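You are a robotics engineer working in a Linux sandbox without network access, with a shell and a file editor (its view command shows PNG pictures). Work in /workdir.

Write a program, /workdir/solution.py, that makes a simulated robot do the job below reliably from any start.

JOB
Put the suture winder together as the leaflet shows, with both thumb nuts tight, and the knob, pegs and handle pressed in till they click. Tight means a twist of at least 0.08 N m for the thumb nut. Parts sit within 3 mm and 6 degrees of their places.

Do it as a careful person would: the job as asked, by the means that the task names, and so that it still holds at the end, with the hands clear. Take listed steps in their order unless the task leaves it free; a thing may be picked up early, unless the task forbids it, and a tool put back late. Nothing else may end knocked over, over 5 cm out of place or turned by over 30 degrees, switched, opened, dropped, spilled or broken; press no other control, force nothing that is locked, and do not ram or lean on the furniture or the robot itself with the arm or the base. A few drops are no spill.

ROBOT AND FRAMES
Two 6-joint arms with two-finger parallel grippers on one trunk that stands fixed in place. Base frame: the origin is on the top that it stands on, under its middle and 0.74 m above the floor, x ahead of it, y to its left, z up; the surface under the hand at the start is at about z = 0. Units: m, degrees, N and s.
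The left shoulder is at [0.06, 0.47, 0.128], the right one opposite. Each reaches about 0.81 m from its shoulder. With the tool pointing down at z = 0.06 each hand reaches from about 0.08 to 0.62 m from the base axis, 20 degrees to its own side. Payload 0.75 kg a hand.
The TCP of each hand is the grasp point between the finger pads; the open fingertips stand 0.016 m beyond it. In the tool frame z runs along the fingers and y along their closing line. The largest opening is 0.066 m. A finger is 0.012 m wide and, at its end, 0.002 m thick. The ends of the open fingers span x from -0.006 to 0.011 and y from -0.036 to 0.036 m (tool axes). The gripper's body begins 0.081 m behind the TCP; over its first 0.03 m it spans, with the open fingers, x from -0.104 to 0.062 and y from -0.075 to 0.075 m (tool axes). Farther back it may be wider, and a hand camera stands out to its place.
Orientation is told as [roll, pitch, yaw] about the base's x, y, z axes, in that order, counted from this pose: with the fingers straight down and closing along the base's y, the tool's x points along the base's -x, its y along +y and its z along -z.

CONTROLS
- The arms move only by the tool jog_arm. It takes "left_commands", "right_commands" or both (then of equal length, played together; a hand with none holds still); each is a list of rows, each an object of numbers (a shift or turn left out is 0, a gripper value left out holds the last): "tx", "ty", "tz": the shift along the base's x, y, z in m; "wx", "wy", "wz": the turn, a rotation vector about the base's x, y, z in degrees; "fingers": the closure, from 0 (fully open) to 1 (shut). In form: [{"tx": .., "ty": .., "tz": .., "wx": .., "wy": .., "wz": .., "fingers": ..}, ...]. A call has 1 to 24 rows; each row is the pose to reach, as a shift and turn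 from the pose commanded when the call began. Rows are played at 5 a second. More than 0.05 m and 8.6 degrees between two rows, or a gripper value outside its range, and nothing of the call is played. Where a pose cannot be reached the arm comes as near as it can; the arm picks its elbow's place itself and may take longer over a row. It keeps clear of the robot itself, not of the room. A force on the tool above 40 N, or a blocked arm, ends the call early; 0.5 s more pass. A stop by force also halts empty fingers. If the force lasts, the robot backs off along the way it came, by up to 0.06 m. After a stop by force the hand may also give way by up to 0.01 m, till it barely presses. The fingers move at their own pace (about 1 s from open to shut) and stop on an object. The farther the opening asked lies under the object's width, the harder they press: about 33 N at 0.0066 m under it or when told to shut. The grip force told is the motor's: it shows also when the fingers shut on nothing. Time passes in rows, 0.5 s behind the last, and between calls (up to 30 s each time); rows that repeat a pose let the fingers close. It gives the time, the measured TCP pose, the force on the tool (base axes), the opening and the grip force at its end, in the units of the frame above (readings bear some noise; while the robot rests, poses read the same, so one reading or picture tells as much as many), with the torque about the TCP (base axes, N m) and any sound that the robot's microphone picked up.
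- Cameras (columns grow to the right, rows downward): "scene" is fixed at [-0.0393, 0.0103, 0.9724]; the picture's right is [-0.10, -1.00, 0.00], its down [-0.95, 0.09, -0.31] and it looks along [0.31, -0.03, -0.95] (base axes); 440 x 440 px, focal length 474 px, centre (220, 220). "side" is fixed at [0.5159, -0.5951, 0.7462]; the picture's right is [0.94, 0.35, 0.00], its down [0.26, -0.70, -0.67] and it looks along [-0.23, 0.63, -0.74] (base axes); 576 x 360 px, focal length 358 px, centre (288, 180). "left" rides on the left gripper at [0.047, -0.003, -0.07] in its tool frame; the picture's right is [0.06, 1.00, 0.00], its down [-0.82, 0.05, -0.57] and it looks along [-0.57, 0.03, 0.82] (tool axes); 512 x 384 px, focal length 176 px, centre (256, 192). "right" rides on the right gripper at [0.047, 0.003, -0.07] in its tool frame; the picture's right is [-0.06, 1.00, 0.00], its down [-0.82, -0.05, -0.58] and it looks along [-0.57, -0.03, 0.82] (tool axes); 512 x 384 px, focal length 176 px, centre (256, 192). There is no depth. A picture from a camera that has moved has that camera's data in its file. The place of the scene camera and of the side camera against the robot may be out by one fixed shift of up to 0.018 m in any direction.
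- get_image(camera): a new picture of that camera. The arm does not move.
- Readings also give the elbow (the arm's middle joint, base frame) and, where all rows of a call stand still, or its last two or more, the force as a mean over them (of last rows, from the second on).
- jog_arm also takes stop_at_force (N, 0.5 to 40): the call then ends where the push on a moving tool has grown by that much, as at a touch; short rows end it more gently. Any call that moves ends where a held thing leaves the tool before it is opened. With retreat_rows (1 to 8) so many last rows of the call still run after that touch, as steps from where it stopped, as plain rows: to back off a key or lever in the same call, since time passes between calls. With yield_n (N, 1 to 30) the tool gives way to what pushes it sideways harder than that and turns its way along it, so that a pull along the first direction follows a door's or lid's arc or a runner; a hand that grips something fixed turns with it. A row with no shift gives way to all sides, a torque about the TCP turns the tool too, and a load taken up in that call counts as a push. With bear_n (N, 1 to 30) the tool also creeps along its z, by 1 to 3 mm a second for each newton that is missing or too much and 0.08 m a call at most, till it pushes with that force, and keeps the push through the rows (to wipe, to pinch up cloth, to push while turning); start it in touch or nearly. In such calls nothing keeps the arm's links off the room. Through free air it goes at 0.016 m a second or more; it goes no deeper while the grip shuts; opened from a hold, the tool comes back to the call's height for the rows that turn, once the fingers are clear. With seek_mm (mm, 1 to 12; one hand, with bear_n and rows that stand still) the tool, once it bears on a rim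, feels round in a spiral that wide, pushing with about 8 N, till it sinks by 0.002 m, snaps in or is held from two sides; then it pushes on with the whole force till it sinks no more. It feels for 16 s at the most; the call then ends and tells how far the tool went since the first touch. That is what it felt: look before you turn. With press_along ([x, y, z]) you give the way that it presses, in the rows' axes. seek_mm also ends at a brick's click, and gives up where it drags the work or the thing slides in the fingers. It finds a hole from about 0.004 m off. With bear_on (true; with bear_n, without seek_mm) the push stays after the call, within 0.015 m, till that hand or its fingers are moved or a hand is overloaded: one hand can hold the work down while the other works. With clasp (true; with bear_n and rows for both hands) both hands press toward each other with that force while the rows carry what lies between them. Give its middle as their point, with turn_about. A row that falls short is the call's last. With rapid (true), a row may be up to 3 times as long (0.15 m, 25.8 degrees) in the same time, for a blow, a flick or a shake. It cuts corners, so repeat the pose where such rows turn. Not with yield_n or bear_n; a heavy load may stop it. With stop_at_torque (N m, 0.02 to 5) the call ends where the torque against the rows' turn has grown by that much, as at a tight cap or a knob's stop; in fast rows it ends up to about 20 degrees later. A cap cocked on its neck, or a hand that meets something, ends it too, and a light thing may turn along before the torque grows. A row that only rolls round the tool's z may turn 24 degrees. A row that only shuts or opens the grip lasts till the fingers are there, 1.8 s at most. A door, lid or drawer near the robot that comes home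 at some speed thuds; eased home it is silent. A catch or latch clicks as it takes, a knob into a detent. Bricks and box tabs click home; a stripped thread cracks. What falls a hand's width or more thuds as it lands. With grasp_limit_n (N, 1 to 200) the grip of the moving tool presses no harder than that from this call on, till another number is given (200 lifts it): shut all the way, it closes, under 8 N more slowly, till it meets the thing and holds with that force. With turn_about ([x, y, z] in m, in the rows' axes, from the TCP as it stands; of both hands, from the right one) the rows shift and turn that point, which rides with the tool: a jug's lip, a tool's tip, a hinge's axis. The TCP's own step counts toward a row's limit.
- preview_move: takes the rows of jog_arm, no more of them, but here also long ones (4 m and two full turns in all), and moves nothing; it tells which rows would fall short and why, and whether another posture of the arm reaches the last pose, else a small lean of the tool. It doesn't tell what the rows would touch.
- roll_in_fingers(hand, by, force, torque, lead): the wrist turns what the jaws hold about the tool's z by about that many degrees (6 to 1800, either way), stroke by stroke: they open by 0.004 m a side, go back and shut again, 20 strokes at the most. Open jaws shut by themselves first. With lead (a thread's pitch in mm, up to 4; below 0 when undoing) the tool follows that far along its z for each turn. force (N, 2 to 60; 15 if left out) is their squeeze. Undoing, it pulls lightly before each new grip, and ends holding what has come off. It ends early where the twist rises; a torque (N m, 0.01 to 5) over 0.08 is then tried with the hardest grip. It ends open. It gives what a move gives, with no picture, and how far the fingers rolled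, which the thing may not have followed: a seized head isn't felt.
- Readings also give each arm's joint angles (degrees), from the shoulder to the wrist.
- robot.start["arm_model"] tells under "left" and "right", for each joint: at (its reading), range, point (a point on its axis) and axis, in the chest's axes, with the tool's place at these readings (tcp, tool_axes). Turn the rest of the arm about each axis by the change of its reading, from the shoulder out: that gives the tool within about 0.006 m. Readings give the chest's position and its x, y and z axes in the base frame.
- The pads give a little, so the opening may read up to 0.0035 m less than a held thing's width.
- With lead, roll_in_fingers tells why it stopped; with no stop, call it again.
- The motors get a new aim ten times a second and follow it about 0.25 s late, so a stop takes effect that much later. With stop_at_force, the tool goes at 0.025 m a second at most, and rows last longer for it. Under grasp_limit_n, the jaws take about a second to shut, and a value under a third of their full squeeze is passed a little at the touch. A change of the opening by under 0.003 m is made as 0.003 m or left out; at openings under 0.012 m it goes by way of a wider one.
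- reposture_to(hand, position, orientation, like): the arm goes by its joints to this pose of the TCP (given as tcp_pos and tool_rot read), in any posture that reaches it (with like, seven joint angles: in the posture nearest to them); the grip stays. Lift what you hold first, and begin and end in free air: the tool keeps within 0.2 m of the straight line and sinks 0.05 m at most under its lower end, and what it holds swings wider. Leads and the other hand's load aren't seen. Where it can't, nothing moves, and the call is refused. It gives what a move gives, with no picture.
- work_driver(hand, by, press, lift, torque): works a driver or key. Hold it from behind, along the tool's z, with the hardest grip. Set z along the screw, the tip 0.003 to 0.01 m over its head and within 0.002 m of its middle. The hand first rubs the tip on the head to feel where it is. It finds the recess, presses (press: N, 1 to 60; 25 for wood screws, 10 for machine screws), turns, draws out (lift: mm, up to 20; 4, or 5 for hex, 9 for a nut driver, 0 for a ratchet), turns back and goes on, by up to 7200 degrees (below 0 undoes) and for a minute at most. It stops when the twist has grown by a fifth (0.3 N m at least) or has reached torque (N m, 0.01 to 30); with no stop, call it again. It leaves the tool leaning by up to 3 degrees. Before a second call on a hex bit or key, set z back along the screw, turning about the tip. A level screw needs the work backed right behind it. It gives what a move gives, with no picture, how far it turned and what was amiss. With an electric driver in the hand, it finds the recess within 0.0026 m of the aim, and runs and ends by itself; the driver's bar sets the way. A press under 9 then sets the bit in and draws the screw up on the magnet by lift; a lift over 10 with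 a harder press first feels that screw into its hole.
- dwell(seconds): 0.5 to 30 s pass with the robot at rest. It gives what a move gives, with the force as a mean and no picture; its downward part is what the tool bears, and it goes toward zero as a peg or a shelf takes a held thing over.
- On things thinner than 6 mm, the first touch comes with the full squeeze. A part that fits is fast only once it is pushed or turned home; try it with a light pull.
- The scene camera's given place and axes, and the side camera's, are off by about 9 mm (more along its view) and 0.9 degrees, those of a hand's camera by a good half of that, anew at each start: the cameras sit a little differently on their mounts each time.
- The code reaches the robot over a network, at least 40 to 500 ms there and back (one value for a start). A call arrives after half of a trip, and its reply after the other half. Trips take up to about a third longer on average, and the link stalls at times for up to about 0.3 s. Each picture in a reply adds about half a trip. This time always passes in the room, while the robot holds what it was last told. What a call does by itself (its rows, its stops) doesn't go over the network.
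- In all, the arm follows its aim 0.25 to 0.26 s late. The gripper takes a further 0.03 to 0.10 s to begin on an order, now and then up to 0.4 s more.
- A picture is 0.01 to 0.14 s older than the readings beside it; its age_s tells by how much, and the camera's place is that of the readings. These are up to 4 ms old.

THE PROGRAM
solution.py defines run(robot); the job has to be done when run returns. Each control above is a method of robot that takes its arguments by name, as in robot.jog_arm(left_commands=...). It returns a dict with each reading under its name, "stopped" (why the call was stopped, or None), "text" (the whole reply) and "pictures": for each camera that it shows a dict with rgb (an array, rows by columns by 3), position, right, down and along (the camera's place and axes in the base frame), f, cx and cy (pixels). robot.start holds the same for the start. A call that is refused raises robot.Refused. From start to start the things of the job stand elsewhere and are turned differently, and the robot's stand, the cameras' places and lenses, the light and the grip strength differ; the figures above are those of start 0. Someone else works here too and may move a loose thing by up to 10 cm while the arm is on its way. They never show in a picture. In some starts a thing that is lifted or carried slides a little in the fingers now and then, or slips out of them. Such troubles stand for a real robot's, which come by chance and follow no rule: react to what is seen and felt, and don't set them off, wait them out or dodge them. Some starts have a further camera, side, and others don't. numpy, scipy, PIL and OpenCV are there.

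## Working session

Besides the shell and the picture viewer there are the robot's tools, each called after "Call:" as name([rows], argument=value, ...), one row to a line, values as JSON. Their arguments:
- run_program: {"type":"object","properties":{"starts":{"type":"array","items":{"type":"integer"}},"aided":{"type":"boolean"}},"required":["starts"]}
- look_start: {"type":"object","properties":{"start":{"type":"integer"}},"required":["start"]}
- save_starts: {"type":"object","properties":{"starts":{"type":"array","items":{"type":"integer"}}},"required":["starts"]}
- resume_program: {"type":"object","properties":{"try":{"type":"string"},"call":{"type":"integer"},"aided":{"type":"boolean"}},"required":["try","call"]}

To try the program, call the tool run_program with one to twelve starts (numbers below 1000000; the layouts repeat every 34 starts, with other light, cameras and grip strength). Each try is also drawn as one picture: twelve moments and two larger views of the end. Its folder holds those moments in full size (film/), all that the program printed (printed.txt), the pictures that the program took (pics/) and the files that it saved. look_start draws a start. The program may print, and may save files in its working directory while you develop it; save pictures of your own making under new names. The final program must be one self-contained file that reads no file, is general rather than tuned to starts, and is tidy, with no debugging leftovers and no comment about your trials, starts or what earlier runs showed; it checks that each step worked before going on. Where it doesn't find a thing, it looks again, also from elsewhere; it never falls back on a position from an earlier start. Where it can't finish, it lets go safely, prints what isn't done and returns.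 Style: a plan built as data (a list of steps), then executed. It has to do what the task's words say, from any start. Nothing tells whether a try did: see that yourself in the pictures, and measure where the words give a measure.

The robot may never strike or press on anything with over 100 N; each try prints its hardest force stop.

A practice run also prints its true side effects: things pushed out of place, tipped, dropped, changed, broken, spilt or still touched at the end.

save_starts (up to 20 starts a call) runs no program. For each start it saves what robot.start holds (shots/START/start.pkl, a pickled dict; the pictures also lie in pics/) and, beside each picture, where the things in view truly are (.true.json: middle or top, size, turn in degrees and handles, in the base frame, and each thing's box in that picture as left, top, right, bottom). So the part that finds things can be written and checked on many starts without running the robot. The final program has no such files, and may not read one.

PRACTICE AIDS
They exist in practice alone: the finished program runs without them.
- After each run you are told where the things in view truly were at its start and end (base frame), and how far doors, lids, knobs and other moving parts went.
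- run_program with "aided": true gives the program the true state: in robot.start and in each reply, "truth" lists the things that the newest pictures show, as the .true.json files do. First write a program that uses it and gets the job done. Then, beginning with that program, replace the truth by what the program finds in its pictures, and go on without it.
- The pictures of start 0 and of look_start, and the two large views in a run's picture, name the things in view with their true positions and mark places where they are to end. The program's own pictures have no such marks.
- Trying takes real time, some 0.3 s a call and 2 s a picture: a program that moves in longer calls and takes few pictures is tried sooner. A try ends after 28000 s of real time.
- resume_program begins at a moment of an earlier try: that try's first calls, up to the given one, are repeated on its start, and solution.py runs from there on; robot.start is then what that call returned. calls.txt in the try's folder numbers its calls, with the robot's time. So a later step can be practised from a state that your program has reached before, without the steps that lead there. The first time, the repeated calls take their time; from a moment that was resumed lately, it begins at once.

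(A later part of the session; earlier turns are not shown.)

View /workdir/tmp/a.png

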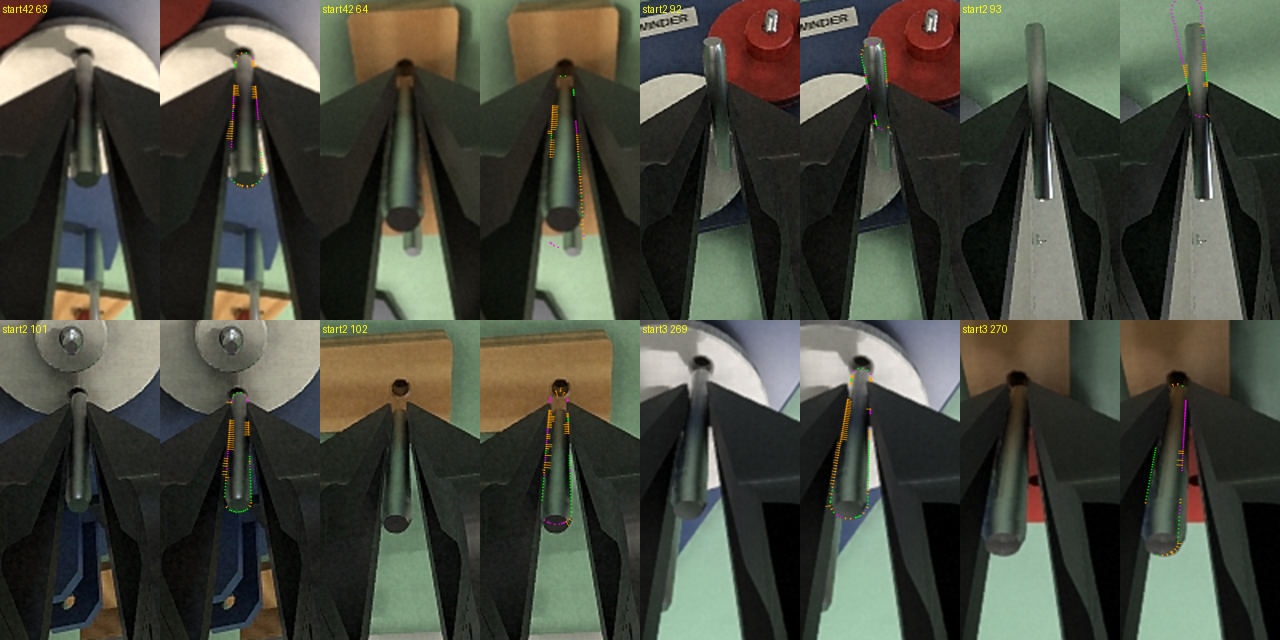

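```bash
cd /workdir && ls && wc -l src/*.py && cat dev/faults.txt && cat dev/opts.py | head -80
```

```text
dev
final.py
pics
runs
shots
solution.py
src
start0
tmp
tools
    32 src/a2_paint.py
   132 src/a_geom.py
   175 src/b_shape.py
   197 src/c_vision.py
   125 src/d_parts.py
   121 src/e_kin.py
   111 src/f_belief.py
   248 src/g_arm.py
   319 src/h2_find.py
   143 src/h3_eyes.py
   256 src/h_world.py
   141 src/i_grip.py
   595 src/j_skill.py
    46 src/k_plan.py
  2641 total
{1:{'only':('winding wheel','crank wheel','handle','first peg','second peg'),'handle':'rim','first peg':'rim','second peg':'lift'},
 2:{'only':('winding wheel','crank wheel','handle','first peg','second peg'),'handle':'hover','first peg':'lift','second peg':'rim'},
 3:{'only':('winding wheel','crank wheel','handle','first peg','second peg'),'handle':'lift','first peg':'hover','second peg':'rim','crank wheel':'hover'},
 42:{'only':('winding wheel','crank wheel','handle','first peg','second peg'),'first peg':'rim','second peg':'hover','winding wheel':'hover'},
 4:{'only':('reel','axle','knob','roller'),'reel':'lift','axle':'lift','knob':'lift','roller':'hover'},
 6:{'only':('reel','axle','knob','roller'),'axle':'hover','knob':'hover','roller':'lift'},
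}
TRIES=7
# fault injection by start number
FAULTS=eval(open('/workdir/dev/faults.txt').read()).get(start_no(),{})
if 'only' in FAULTS: PLAN=tuple(p for p in PLAN if p[1] in FAULTS['only'] and p[0]=='mount')
def drop(self,thing):
    arm=thing.parent;print('The fault: dropping',thing.name,(thing.middle()/MM).round());arm.set_fingers(min(arm.opening+12*MM,FULL_OPENING));arm.release();raise Slipped(f'the {thing.name} was dropped on purpose')
_pick=Hands.pick_up
def pick(self,thing,stance):
    _pick(self,thing,stance)
    if FAULTS.get(thing.name)=='lift':
        del FAULTS[thing.name];stance.arm.slide(shifted(stance.arm.frame(),[.004,.008,0]));drop(self,thing)
Hands.pick_up=pick
_line=Fitter.line_up
def line(self,thing):
    f=FAULTS.get(thing.name)
    if f=='hover':
        del FAULTS[thing.name];a=thing.parent;a.slide(shifted(a.frame(),[-.008,-.008,.012]));drop(self,thing)
    _line(self,thing)
Fitter.line_up=line
_slide=Fitter.slide_in
def slide_in(self,thing):
    if FAULTS.get(thing.name)=='rim':
        del FAULTS[thing.name];self.line_up(thing);a=thing.parent;host=self.things[thing.seat.host]
        out=unit((self.home(thing)[0][:3,3]-host.frame()[:3,3])*[1,1,0]);print('The fault: on the rim',thing.name)
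        a.slide(shifted(a.frame(),.004*out),.005);a.slide(shifted(a.frame(),[0,0,-.004]),.005,learn=False);thing.put(a,shifted(thing.frame(),-.004*out-.003*EZ),IN_FINGERS);return
    _slide(self,thing)
Fitter.slide_in=slide_in
```

```bash
cd /workdir && cat src/j_skill.py
```

```text
# ---------------------------------------------------------------- taking and leaving parts

HOVER, ROOMY, TIGHT_SPOT = 0.012, (7 * MM, 0.045), (4 * MM, 0.024)
AT_REST = spread_of((1, 1, 0.3), (0.3, 0.3, 1.5))
IN_FINGERS = spread_of((0.7, 0.1, 0.7), (0.3, 1, 0.5))
PUSHED = spread_of((1.2, 0.1, 1.2), (0.3, 6, 0.5))
REVERSIBLE = ("roller", "nut", "peg")


def nearest_turn(kind, frame, wanted):
    """Of the poses in which the part looks as at frame, the one that is turned least against `wanted`."""
    relative = frame[:3, :3].T @ wanted[:3, :3]
    angle = np.arctan2(relative[1, 0] - relative[0, 1], relative[0, 0] + relative[1, 1])
    step = 2 * np.pi / len(TURNS[kind]) if len(TURNS[kind]) < 3 else 1e-6
    return frame @ pose(rotation=rz(step * np.round(angle / step)))


class Hands:
    def __init__(self, world):
        self.world, self.things, self.arms, self.eyes = world, world.things, list(world.arms.values()), Eyes(world)

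    def site(self, thing, frame, slack, away):
        obstacles = {arm: self.world.obstacles(arm, [thing], PARKED[arm.partner.hand]) for arm in self.arms}
        return Site(thing.kind, frame, obstacles, slack, away)

    def glance(self, arm):
        """Takes a picture and checks how the part lies in the fingers; gives the landmarks seen in place too."""
        shot, landmarks = self.eyes.glance(arm)
        if arm.held:
            self.world.track(shot, arm.held, IN_FINGERS)
            log("   in hand", self.world.shares, difference(arm.held.local, self.planned) / U6, [t.name for t in landmarks])
        return shot, landmarks

    def reach(self, thing, stance, fitted=False):
        """Brings the open fingers from where they hover to round a part, looking twice on the way."""
        arm, grip = stance.arm, stance.grip
        for share in (0.35, 0):
            shot, landmarks = self.glance(arm)
            found = self.world.track(shot, thing, AT_REST)
            log("   reach", self.world.shares, [t.name for t in landmarks])
            if not arm.partner.held and LOOKS[thing.kind].twin < 360 and self.world.turn_round(shot, thing):
                raise Trouble(f"the {thing.name} lies the other way round")
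            confirmed = thing.parent in landmarks if thing.kind == "peg" else thing.letdowns_at(thing.frame()) > 1
            if not (found or confirmed or (fitted and landmarks)):
                raise Trouble(f"the {thing.name} isn't where it was seen")
            goal = nearest_turn(thing.kind, thing.frame(), stance.tool @ grip.hold) @ inverse(grip.hold)
            arm.slide(shifted(goal, share * stance.away), 0.01, 0.002 if share == 0 else np.inf)

    def close(self, thing, stance):
        arm = stance.arm
        arm.set_fingers(0)
        log("   closed", arm.opening / MM, arm.reply[arm.hand + "_finger_force"])
        if not -4 * MM < arm.opening - stance.grip.width < 1.5 * MM:
            raise Trouble(f"the fingers didn't shut squarely on the {thing.name}")

    def hold(self, thing, stance):
        """Shuts the fingers on a part, which goes with the hand from then on."""
        arm, grip = stance.arm, stance.grip
        self.close(thing, stance)
        local = inverse(arm.frame()) @ nearest_turn(thing.kind, thing.frame(), arm.frame() @ grip.hold)
        hold = shifted(grip.hold, (local[:3, 3] - grip.hold[:3, 3]) * [1, 0, 1])
        thing.put(arm, arm.frame() @ hold, spread_of((1, 0.3, 1), (1.2, 1.2, 1.2)))
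        arm.held, arm.held_width = thing, grip.width
        self.planned = grip.hold  # dev

    def take(self, thing, stance):
        self.world.bring(stance.arm, stance.hover(), stance.opening)
        self.reach(thing, stance)
        self.hold(thing, stance)

    def pick_up(self, thing, stance):
        nest = thing.parent
        self.take(thing, stance)
        stance.arm.slide(shifted(stance.arm.frame(), 0.035 * EZ), 0.008)
        if nest:
            nest.loosen(0.2 * ON_TABLE)
        self.glance(stance.arm)

    def stance_at(self, site, thing):
        """How the arm that holds a part can bring it to a site, as it now lies in the fingers."""
        arm = thing.parent
        if arm not in site.obstacles:
            return NO_STANCE
        return site.best(arm, Grip(thing.local, arm.held_width))

    def tool_for(self, thing, frame):
        return nearest_turn(thing.kind, frame, thing.frame()) @ inverse(thing.local)

    def back_off(self, arm):
        """Opens the fingers a little and draws them back."""
        if arm.held:
            arm.release()
        arm.set_fingers(min(arm.opening + 9 * MM, FULL_OPENING))
        tool = arm.frame()
        ways = [shifted(tool, length * way) for length in (0.04, 0.025) for way in (-tool[:3, 2], EZ)]
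        arm.slide(next((goal for goal in ways if leeway(backward(arm.hand, goal)) > 0), ways[-1]), 0.01)

    def perches(self, thing):
        """Sites on free parts of the table where a part can be left and taken anew."""
        points = np.vstack([other.points()[::7, :2] for other in self.world.known() if other is not thing])
        feet = np.array(list(SHOULDERS.values()))[:, :2]
        rim = ConvexHull(np.vstack([points, feet])).equations
        spots = np.mgrid[-0.2:0.6:0.015, -0.4:0.4:0.015].reshape(2, -1).T
        room = np.min([cKDTree(points).query(spots)[0], norm_of(spots) - 0.06, cdist(spots, feet).min(1) - 0.12,
                       -(spots @ rim[:, :2].T + rim[:, 2]).max(1) + 0.03], 0) - thing.shape.radius
        merit = np.where(room > 0.012, room.clip(0, 0.07) - 0.2 * cdist(spots, feet).max(1), -np.inf)
        lies = resting(thing.kind)
        lies = shifted(lies, -carry(lies, thing.shape.middle) * [1, 1, 0])
        obstacles = self.site(thing, lies, *ROOMY).obstacles
        for _ in range(10):
            if np.isinf(merit.max()):
                return
            spot = spots[merit.argmax()]
            merit[norm_of(spots - spot) < 0.08] = -np.inf
            for spin in spins(30 if lies[2, 2] < 0.5 else 60 if thing.kind in KEY_HOLES else 360):
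                yield Site(thing.kind, pose((*spot, 0)) @ spin @ lies, obstacles, 6 * MM, 0.04 * EZ)

    def put_down(self, thing, target=None):
        """Leaves the held part on the table, if need be so that it can be taken to a target from there."""
        cost, stance, perches = np.inf, None, list(self.perches(thing))
        lasts = target.stances(GRIPS[thing.kind]) if target else []
        for gap in (0.0025, 0.006, 0.012):
            for perch in perches if stance is None else ():
                there = self.stance_at(perch.raised(gap), thing)
                if there.cost < cost:
                    total = there.cost + (min(perch.match(lasts, cost - there.cost)[0], 50) if lasts else 0)
                    if total < cost:
                        cost, stance, frame, drop = total, there, perch.frame, gap - 0.0045
        log("   put down", cost)
        if stance is None:
            raise Trouble(f"there is no place to put the {thing.name} down")
        arm = stance.arm
        self.world.bring(arm, stance.hover())
        self.glance(arm)
        tool = self.tool_for(thing, frame)
        arm.slide(shifted(tool, (drop + 0.01) * EZ), 0.01)
        arm.slide(shifted(tool, drop * EZ), 0.004, learn=False)
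        frame = nearest_turn(thing.kind, frame, thing.frame())
        self.back_off(arm)
        thing.put(None, frame, ON_TABLE)
        thing.ends_known = True

    def first_stance(self, thing, target):
        """How to take a part for a target, and whether it must be left on the table and taken anew on the way."""
        frames = [thing.frame()]
        if thing.kind in REVERSIBLE and frames[0][2, 2] < 0.5:
            frames.append(frames[0] @ pose(2 * thing.shape.middle, rx(np.pi)))
        best, lasts = (np.inf, None, False, None), target.stances(GRIPS[thing.kind])
        onward = functools.cache(lambda: sorted(((perch.match(lasts)[0] + 2.5, perch) for perch in self.perches(thing)),
                                                key=lambda entry: entry[0]))
        for (handicap, room), frame in itertools.product(((0, ROOMY), (1.5, TIGHT_SPOT)), frames):
            source = self.site(thing, frame, *room)
            cost, first, _ = source.match(lasts, best[0] - handicap)
            if first:
                best = (cost + handicap, first, False, frame)
            if best[0] > handicap + 3.5:
                firsts = source.stances(GRIPS[thing.kind] + SPARE_GRIPS[thing.kind] * bool(handicap))
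                for further, perch in onward():
                    cost, _, first = perch.match(firsts, best[0] - handicap - further if further < np.inf else 0)
                    if first:
                        best = (cost + handicap + further, first, True, frame)
        _, first, detour, frame = best
        log("   plan", best[0], first and first.arm.hand, "detour" * detour)
        if first is None:
            raise Trouble(f"no hand can take the {thing.name} from where it lies to its place")
        if frame is not frames[0]:
            thing.put(thing.parent, frame, AT_REST)
        return first, detour

    def fetch(self, thing, target):
        """Takes a part and gives the stance in which it comes to the target."""
        for _ in range(4):
            detour = False
            if not isinstance(thing.parent, Arm):
                thing.letdowns.append(thing.middle())
                first, detour = self.first_stance(thing, target)
                self.pick_up(thing, first)
                thing.letdowns.clear()
            last = self.stance_at(target, thing)
            if not detour and last.cost < 12:
                return last
            self.put_down(thing, target)
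            self.eyes.locate(thing)
        raise Trouble(f"no hand can bring the {thing.name} to its place")


# ---------------------------------------------------------------- fitting parts

@dataclass(frozen=True, eq=False)
class Seat:
    """Where a part belongs, in the axes of the thing that takes it; its way there from the first touch; and how
    much of that way is left when it has slid as far as it goes without force."""
    host: str
    frame: np.ndarray
    stroke: np.ndarray
    left: float


def seat(host, place, stroke, left=0.0, rotation=np.eye(3)):
    return Seat(host, at_mm(*place, rotation), np.array(stroke) * MM, left * MM)


SEATS = {
    "reel": seat("base", (CHEEKS[0] - 10.5, CHEEKS[1], 60), (0, 0, -65), 1, ry(90 * DEG)),
    "axle": seat("base", (CHEEKS[0] - CHEEK_FACE + 53, *CHEEKS[1:]), (53, 0, 0), 0, ry(-90 * DEG)),
    "knob": seat("base", (CHEEKS[0] + CHEEK_FACE + 0.9, *CHEEKS[1:]), (-15, 0, 0), 2.5, ry(90 * DEG)),
    "roller": seat("base", (*POST, 52), (0, 0, -26), 1),
    "winding wheel": seat("base", (*STUDS[0], 18), (0, 0, -39.7), 1),
    "crank wheel": seat("base", (*STUDS[1], 18), (0, 0, -39.7), 1),
    "first nut": seat("base", (*STUDS[0], 46.7), (0, 0, -11), 6),
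    "second nut": seat("base", (*STUDS[1], 46.7), (0, 0, -11), 6),
    "handle": seat("crank wheel", (HANDLE_CIRCLE, 0, 3), (0, 0, -10), 2.5),
    "first peg": seat("winding wheel", (PEG_CIRCLE, 0, 3), (0, 0, -10), 3.5),
    "second peg": seat("winding wheel", (-PEG_CIRCLE, 0, 3), (0, 0, -10), 3.5),
}
BLOCK_SEATS = [seat("block", (x, 0, 7), (0, 0, -11), 2) for x in BLOCK_HOLES]
TRIES = 7
PITCH, TIGHT = 1 * MM, 0.125


class Fitter(Hands):
    def __init__(self, world):
        super().__init__(world)
        for name, place in SEATS.items():
            self.things[name].seat = place

    def home(self, thing):
        """A part's place and its stroke, in the robot's axes."""
        host = self.things[thing.seat.host].frame()
        return host @ thing.seat.frame, host[:3, :3] @ thing.seat.stroke

    def home_site(self, thing):
        frame, stroke = self.home(thing)
        return self.site(thing, frame, 2.5 * MM, -stroke - HOVER * unit(stroke))

    def progress(self, thing):
        """How far a part is short of its place along the stroke, and how far its leading end is off to the side."""
        frame, stroke = self.home(thing)
        off = frame[:3, 3] - thing.frame()[:3, 3]
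        short = off @ unit(stroke)
        return short, norm(off - short * unit(stroke))

    def engaged(self, thing):
        (frame, stroke), (short, aside) = self.home(thing), self.progress(thing)
        lean = angle_between(frame[:3, 2], thing.frame()[:3, 2])
        aside /= 2 if isinstance(thing.parent, Arm) else 1
        return -0.006 < short < norm(stroke) - 0.002 and aside < 0.0045 and min(lean, np.pi - lean) < 12 * DEG

    def seated(self, thing):
        frame, seat = self.home(thing)[0], thing.seat
        twist = norm(difference(nearest_turn(thing.kind, frame, thing.frame()), thing.frame())[3:])
        log("   seated?", np.array(self.progress(thing)) / MM, twist / DEG)
        return (self.engaged(thing) and self.progress(thing)[0] < seat.left + 0.0045
                and (thing.kind not in KEY_HOLES or twist < 5 * DEG))

    def fix(self, thing):
        """Takes a part to be in its place for good."""
        frame = self.home(thing)[0]
        if thing.kind in KEY_HOLES:
            frame = pose(frame[:3, 3], rz(heading(thing.frame()[:3, 0])))
        thing.put(self.things[thing.seat.host], frame, spread_of(0.3, (0.2, 0.2, 2)))

    def clicks(self):
        return sum(arm.clicks for arm in self.arms)

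    def line_up(self, thing):
        arm, host = thing.parent, self.things[thing.seat.host]
        ground = host.parent or host
        for gap in (0.007, 0.002):
            shot, landmarks = self.glance(arm)
            seen = host is not ground and self.world.track(shot, host, spread_of(0.1, (0.05, 0.05, 2)))
            if not seen and ground not in landmarks and ground.name in self.eyes.moved(shot):
                raise Trouble(f"the {ground.name} isn't where it was seen")
            frame, stroke = self.home(thing)
            arm.slide(shifted(self.tool_for(thing, frame), -stroke - gap * unit(stroke)), 0.005,
                      0.0015 if gap < 0.005 else np.inf)

    def feed(self, thing, last_tool):
        """Slides the held part along its stroke as far as it goes without force; False if it sticks before."""
        arm, way, left = thing.parent, unit(self.home(thing)[1]), thing.seat.left
        short, heard, stalls, steer = self.progress(thing)[0], self.clicks(), 0, np.zeros(3)
        while short > left - 0.002 and self.clicks() == heard:
            goal = max(short - 0.005, left - 0.004) - (0, 0.002, 0.001, 0.003)[stalls]
            arm.slide(shifted(last_tool, steer - goal * way), 0.0025, learn=False)
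            before, short = short, self.progress(thing)[0]
            state(self, thing, "   feed")
            stalls = 0 if before - short > 0.25 * (before - goal) else stalls + 1
            if stalls and short < left + 0.003 and (stalls > 1 or arm.force[2] > 9):
                return True
            if stalls > 3:
                return False
            astray = (last_tool @ thing.local - thing.frame())[:3, 3]
< truncated lines 295-315 >
...nce(arm)
            if self.progress(thing)[0] < thing.seat.left + 0.002:
                return
            self.seek(thing, 8)
            self.glance(arm)
            if self.clicks() > heard:
                return
            if not self.engaged(thing):
                break
            last_tool = shifted(arm.frame(), self.progress(thing)[0] * way)
            if thing.seat.host == "base":
                last_tool = self.tool_for(thing, self.home(thing)[0])
        if not (self.engaged(thing) and self.feed(thing, last_tool)):
            raise Trouble(f"the {thing.name} sticks")

    def press(self, thing, backer=None):
        """Pushes the held part ever harder, against the backing hand if there is one, till it clicks."""
        way, point, heard = unit(self.home(thing)[1]), thing.middle(), self.clicks()
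        pushes = {thing.parent: way, backer: -way} if backer else {thing.parent: way}
        tools, short = {arm: arm.frame() for arm in pushes}, self.progress(thing)[0]
        for force in range(4, 45, 4):
            gone = {thing.parent: min(short - self.progress(thing)[0], 0.008) + 0.0015, backer: 0.0005}
            goals = {arm: arm.leaning(shifted(tools[arm], gone[arm] * push), push) + arm.give(force * push, point)
                     for arm, push in pushes.items()}
            if backer and force > 4 and norm(backer.force) > 22:
                goals[backer] = backer.aim
            stopped = jog_together({arm: np.linspace(arm.aim, goal, 4)[[1, 2, 3, 3]] for arm, goal in goals.items()})
            state(self, thing, f"   press {force} {self.clicks()}")
            astray = self.progress(thing)[0] < -0.005 or self.progress(thing)[1] > 0.012
            if self.clicks() > heard or stopped or astray or norm(thing.parent.force) > 36:
                break
        jog_together({arm: np.linspace(arm.aim, arm.eased(), 3)[1:] for arm in pushes})
        if self.clicks() == heard:
            slid = short - self.progress(thing)[0] - 0.001
            if slid > 0.003 and not backer:
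                thing.put(thing.parent, shifted(thing.frame(), -slid * way), PUSHED)
                raise Slid(f"the {thing.name} slides in the fingers and doesn't click")
            raise Trouble(f"the {thing.name} doesn't click")

    def put_back(self, peg):
        """Stands a held peg in a free hole of its block; False if the hand can't bring it to one."""
        block, options = self.things["block"], []
        others = [thing.middle() for thing in self.world.known() if thing.kind == "peg" and thing is not peg]
        try:
            for peg.seat in BLOCK_SEATS * block.known:
                if all(norm((spot - self.home(peg)[0][:3, 3])[:2]) > 0.02 for spot in others):
                    options.append((self.stance_at(self.home_site(peg), peg), peg.seat))
            stance, peg.seat = min(options, key=lambda option: option[0].cost, default=(NO_STANCE, None))
            log("   put back", stance.cost)
            if stance.cost > 12:
                return False
            self.world.bring(stance.arm, stance.hover())
            self.slide_in(peg)
            self.back_off(stance.arm)
            peg.put(block, self.home(peg)[0], AT_REST)
            return True
        finally:
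            peg.seat = SEATS[peg.name]

    def put_away(self, thing):
        if not (thing.kind == "peg" and self.put_back(thing)):
            self.put_down(thing)

    def square_up(self, thing):
        """Turns a wheel to stand as the leaflet shows it, by the part that has just been pressed into it."""
        arm, wheel = thing.parent, self.things[thing.seat.host]
        wanted = nearest_turn(wheel.kind, self.home(wheel)[0], wheel.frame())
        self.glance(arm)
        angle = wrap(heading(thing.seat.frame[:3, 3]) - heading(carry(inverse(wanted), thing.frame()[:3, 3])))
        log("   square up", angle / DEG)
        if abs(angle) > 1.5 * DEG:
            swings = wanted @ pose(rotation=rz(np.linspace(0, angle, 6)[1:])) @ inverse(wanted)
            arm.follow(backward(arm.hand, swings @ arm.frame()), 0.003, learn=False)
        wheel.put(wheel.parent, wanted, spread_of(0.3, (0.2, 0.2, 3)))

    def bracing(self, thing, backed):
        """The stance in which one hand backs a part, and the site at which the other presses the thing onto it."""
        heads = self.site(backed, backed.frame(), 4 * MM, 0.035).stances(GRIPS[backed.kind])
        source, options = self.site(thing, thing.frame(), *ROOMY), []
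        for arm in self.arms:
            for back in [back for back in heads if back.arm is arm.partner][:5]:
                target = self.home_site(thing)
                target.obstacles = {arm: self.world.obstacles(arm, [thing], backward(back.arm.hand, back.tool))}
                if lasts := target.stances(GRIPS[thing.kind]):
                    direct = self.stance_at(target, thing).cost if thing.parent in self.arms else source.match(lasts)[0]
                    options.append((back.cost + min(lasts[0].cost + 4, direct), back, target))
        cost, back, target = min(options, key=lambda option: option[0], default=(np.inf, None, None))
        log("   bracing", cost, back and back.arm.hand)
        if cost == np.inf:
            raise Trouble(f"the hands can't get at both ends of the {backed.name}")
        return back, target

    def grasp_engaged(self, thing, target):
        """Takes hold of a part that is already on its way in."""
        lasts = Site(thing.kind, target.frame, target.obstacles, 2.5 * MM, 0.0).stances(GRIPS[thing.kind])
        first = Site(thing.kind, thing.frame(), target.obstacles, 4 * MM, 0.03).match(lasts)[1]
        if first is None:
            raise Trouble(f"no hand can get at the {thing.name}")
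        self.take(thing, first)

    def attempt(self, thing, clicks, backed):
        back, target = self.bracing(thing, backed) if backed else (None, self.home_site(thing))
        if self.engaged(thing) and not isinstance(thing.parent, Arm):
            self.grasp_engaged(thing, target)
        else:
            stance = self.fetch(thing, target)
            self.world.bring(stance.arm, stance.hover())
        arm = thing.parent
        if back:
            self.world.travel(back.arm, back.hover(), back.opening)
            self.reach(backed, back, fitted=True)
            self.close(backed, back)
        heard = self.clicks()
        self.slide_in(thing)
        if clicks and self.clicks() == heard:
            self.press(thing, back and back.arm)
        if thing.seat.host in KEY_HOLES:
            self.square_up(thing)
        if thing.kind in KEY_HOLES:
            self.glance(arm)
            turned = nearest_turn(thing.kind, self.home(thing)[0], thing.frame())
            arm.slide(pose(thing.frame()[:3, 3], turned[:3, :3]) @ inverse(thing.local), learn=False)
        self.back_off(arm)
        if back:
            self.back_off(back.arm)
        return self.world.track(self.glance(arm)[0], thing, AT_REST)

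    def recover(self, thing, clicked):
        """Gets the hands clear after a mishap; a part that is still held stays in the hand unless it has clicked."""
        for arm in self.arms:
            if arm.held and clicked:
                self.back_off(arm)
            elif arm.held and self.progress(thing)[1] < 0.02:
                stroke = self.home(thing)[1]
                out = norm(stroke) + HOVER - self.progress(thing)[0]
                arm.slide(shifted(arm.frame(), -max(out, 0.002) * unit(stroke)), 0.005, learn=False)
            elif not arm.held and arm.frame()[2, 3] < 0.17:
                self.back_off(arm)

    def excuse(self, thing, trouble, clicked=False):
        """Tells of a mishap and gets clear of it."""
        print(f"Mishap with the {thing.name}: {trouble}.")
        try:
            self.recover(thing, clicked)
        except Trouble as further:
            print(f"And then: {further}.")

    def mount(self, name, clicks=False, backed=None):
        """Puts a part in its place, trying again after mishaps."""
        thing, heard, seen, regrip = self.things[name], self.clicks(), False, True
        for number in range(TRIES):
            try:
                if isinstance(thing.parent, Arm) and regrip:
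                    self.put_away(thing)
                    self.eyes.locate(self.things["base"])
                clicked = clicks and self.clicks() > heard
                if not clicked and thing.seat.host in KEY_HOLES:
                    self.eyes.find_holes(self.things[thing.seat.host])
                if not (seen or clicked or isinstance(thing.parent, Arm)):
                    frame, stroke = self.home(thing)
                    self.eyes.locate(thing, [shifted(frame, -share * stroke) for share in (0.1, 0.55)] * bool(number))
                if clicked or (not clicks and not isinstance(thing.parent, Arm) and self.seated(thing)):
                    return self.fix(thing)
                seen = self.attempt(thing, clicks, self.things.get(backed)) and self.seated(thing)
            except Trouble as trouble:
                self.excuse(thing, trouble, clicks and self.clicks() > heard)
                seen, regrip = False, isinstance(trouble, Slid) or number % 2 == 1
        raise Trouble(f"the {name} won't go into its place")

    def screwing(self, nut):
        """A stance over a nut, as upright as can be, and the span through which the last joint can turn there."""
        site, options = self.site(nut, nut.frame(), 5 * MM, 0.025), []
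        rolls = np.linspace(LOWEST[5], HIGHEST[5], 85)[2:-5]
        for arm, (tilt, grip) in itertools.product(self.arms, SCREWING.items()):
            if (stance := site.best(arm, grip)).cost < np.inf:
                posture = backward(arm.hand, stance.tool)
                balls = arm_balls(arm.hand, np.c_[np.tile(posture[:5], (len(rolls), 1)), rolls], BODY_BALLS)
                free = (site.obstacles[arm].gaps(*balls) > 6 * MM) & (abs(tilt * np.sin(rolls - posture[5])) < 4.5)
                span = max((list(run) for fits, run in itertools.groupby(range(len(rolls)), free.__getitem__) if fits),
                           key=len, default=[0])
                if len(span) > 6:
                    options.append((stance.cost + 16 / len(span) + abs(tilt) / 8, stance, *rolls[span][[0, -1]]))
        if not options:
            raise Trouble(f"no hand has room to turn the {nut.name}")
        _, stance, first, last = min(options, key=lambda option: option[0])
        log("   screwing", stance and stance.arm.hand, first / DEG, last / DEG, np.arccos(-stance.tool[2, 2]) / DEG)
        return stance, first, last

    def gauge(self, nut, arm):
        """Looks how high a nut is on its stud; if that can't be made out, takes it to be at the thread's start."""
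        nut.put(self.things["base"], shifted(self.home(nut)[0], 0.003 * EZ), spread_of((0.3, 0.3, 4), 0.3))
        seen = self.world.measure(self.glance(arm)[0], nut)
        log("   gauge", seen, self.progress(nut)[0] / MM, tru(self.world, nut.name))
        return self.progress(nut)[0] if seen else nut.seat.left

    def round_nut(self, nut, stance, height):
        """Centres the open fingers on a nut that is some way up its stud."""
        arm = stance.arm
        rotation = align(arm.frame()[:3, 2], stance.tool[:3, 2]) @ arm.frame()[:3, :3]
        middle = self.home(nut)[0][:3, 3] + (7.5 * MM + max(height, 0.001)) * EZ
        tool = pose(middle - rotation @ NUT_MIDDLE, rotation)
        if norm(difference(tool, arm.frame())[:3]) > 1.5 * MM:
            arm.slide(tool, 0.008, 1.5 * MM)

    def firm(self, arm):
        """Turns on by a few degrees; whether the twist holds at well over what is asked for."""
        twists = []
        for _ in range(5):
            arm.roll(2.5 * DEG)
            twists.append(arm.twist)
            log("   firm", twists[-1], (arm.aim - arm.joints)[5] / DEG, arm.force, arm.opening / MM)
            if sum(twist > TIGHT for twist in twists) == 2:
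                return True
        return False

    def stroke(self, nut, stance, angle, step):
        """Turns a gripped nut by an angle, or till the twist rises; whether it is tight then."""
        arm, parts = stance.arm, int(np.ceil(angle / min(165 * DEG, 15 * step)))
        for _ in range(parts):
            stopped = arm.roll(angle / parts, step, stop_at_torque=0.08)
            if arm.opening < 0.8 * stance.grip.width:
                raise Trouble(f"the fingers slid off the {nut.name}")
            if stopped or arm.twist > 0.8 * TIGHT:
                return self.firm(arm)
        return False

    def spin_down(self, nut, stance, first, last):
        """Turns a nut stroke by stroke; whether it gets tight by the time that it must be down."""
        arm = stance.arm
        height = self.gauge(nut, arm)
        while height > -0.003:
            arm.roll(first - arm.posture()[5])
            self.round_nut(nut, stance, height)
            self.close(nut, stance)
            tight = self.stroke(nut, stance, last - first, (20 if height > 0.0023 else 7) * DEG)
            height -= PITCH * max(arm.posture()[5] - first, 0.3 * (last - first)) / (2 * np.pi)
            log("   stroke", height / MM, tight)
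            arm.set_fingers(stance.opening)
            if tight and height > 0.0025:
                raise Trouble(f"the {nut.name} jams before it is down")
            if tight:
                return True
        return False

    def restart(self, nut, stance):
        """Lifts a nut that has slid past the start of the thread and lowers it till it catches."""
        arm = stance.arm
        height = self.gauge(nut, arm)
        self.round_nut(nut, stance, height)
        self.close(nut, stance)
        nut.put(arm, nut.frame(), IN_FINGERS)
        arm.held, arm.held_width = nut, stance.grip.width
        arm.slide(shifted(arm.frame(), (nut.seat.left + 0.002 - height) * EZ), 0.003, 0.0015, learn=False)
        self.slide_in(nut)
        arm.release()
        arm.set_fingers(stance.opening)

    def screw(self, nut):
        stance, first, last = self.screwing(nut)
        arm = stance.arm
        self.world.bring(arm, stance.hover(), stance.opening)
        self.round_nut(nut, stance, self.gauge(nut, arm) + 0.014)
        for _ in range(3):
            if self.spin_down(nut, stance, first, last):
                return self.back_off(arm)
            self.restart(nut, stance)
        raise Trouble(f"the {nut.name} turns without getting tight")

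    def tighten(self, name):
        """Screws a nut down till it is tight, trying again after mishaps."""
        nut = self.things[name]
        for number in range(4):
            try:
                if number:
                    self.eyes.locate(self.things["base"])
                    self.mount(name)
                self.screw(nut)
                return self.fix(nut)
            except Trouble as trouble:
                self.excuse(nut, trouble)
        raise Trouble(f"the {name} won't get tight")
```

```bash
cd /workdir && sed -n 290,320p src/j_skill.py; cat src/k_plan.py
```

```text
            if stalls and short < left + 0.003 and (stalls > 1 or arm.force[2] > 9):
                return True
            if stalls > 3:
                return False
            astray = (last_tool @ thing.local - thing.frame())[:3, 3]
            steer = (0.7 * steer + 0.6 * (astray - way * (astray @ way))).clip(-0.002, 0.002)
        return True

    def seek(self, thing, force):
        """Lets the hand feel round for the hole and push on."""
        arm = thing.parent
        arm.act("jog_arm", bear_n=force, seek_mm=4, press_along=unit(self.home(thing)[1]).tolist(),
                **{arm.hand + "_commands": [{"tx": 0}] * 2})
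        thing.loosen(PUSHED)
        said(arm.reply); state(self, thing, "   seek")  # dev

    def slide_in(self, thing):
        arm, way, heard = thing.parent, unit(self.home(thing)[1]), self.clicks()
        last_tool = shifted(arm.frame(), self.progress(thing)[0] * way)
        if not self.engaged(thing):
            self.line_up(thing)
            last_tool = self.tool_for(thing, self.home(thing)[0])
        for _ in range(2):
            if self.feed(thing, last_tool):
                return
            self.glance(arm)
            if self.progress(thing)[0] < thing.seat.left + 0.002:
                return
            self.seek(thing, 8)
            self.glance(arm)
            if self.clicks() > heard:


# ---------------------------------------------------------------- the plan

# The leaflet's steps in order: what is done, to which part, and how.
PLAN = (
    ("mount", "reel", {}),
    ("mount", "axle", {}),
    ("mount", "knob", {"clicks": True, "backed": "axle"}),
    ("mount", "roller", {}),
    ("mount", "winding wheel", {}),
    ("mount", "crank wheel", {}),
    ("mount", "first nut", {}),
    ("tighten", "first nut", {}),
    ("mount", "second nut", {}),
    ("tighten", "second nut", {}),
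    ("mount", "handle", {"clicks": True}),
    ("mount", "first peg", {"clicks": True}),
    ("mount", "second peg", {"clicks": True}),
)


def let_go(fitter):
    """Sets down whatever is still held and takes both hands clear."""
    moves = [(arm, fitter.put_away, arm.held) for arm in fitter.arms if arm.held]
    moves += [(arm, fitter.world.park, arm) for arm in fitter.arms]
    for arm, move, subject in moves:
        try:
            move(subject)
        except (Trouble, ValueError) as trouble:
            print(f"The {arm.hand} hand isn't clear: {trouble}.")


def run(robot):
    fitter, to_do = Fitter(World(robot)), list(PLAN)
    try:
        fitter.eyes.look_round()
        while to_do:
            action, name, options = to_do[0]
            getattr(fitter, action)(name, **options)
            print(f"Done: {action} the {name}.")
            to_do.pop(0)
    except (Trouble, ValueError) as trouble:
        print(f"Giving up: {trouble}.")
        print("Not done: " + ", ".join(f"{action} the {name}" for action, name, _ in to_do) + ".")
    let_go(fitter)
```

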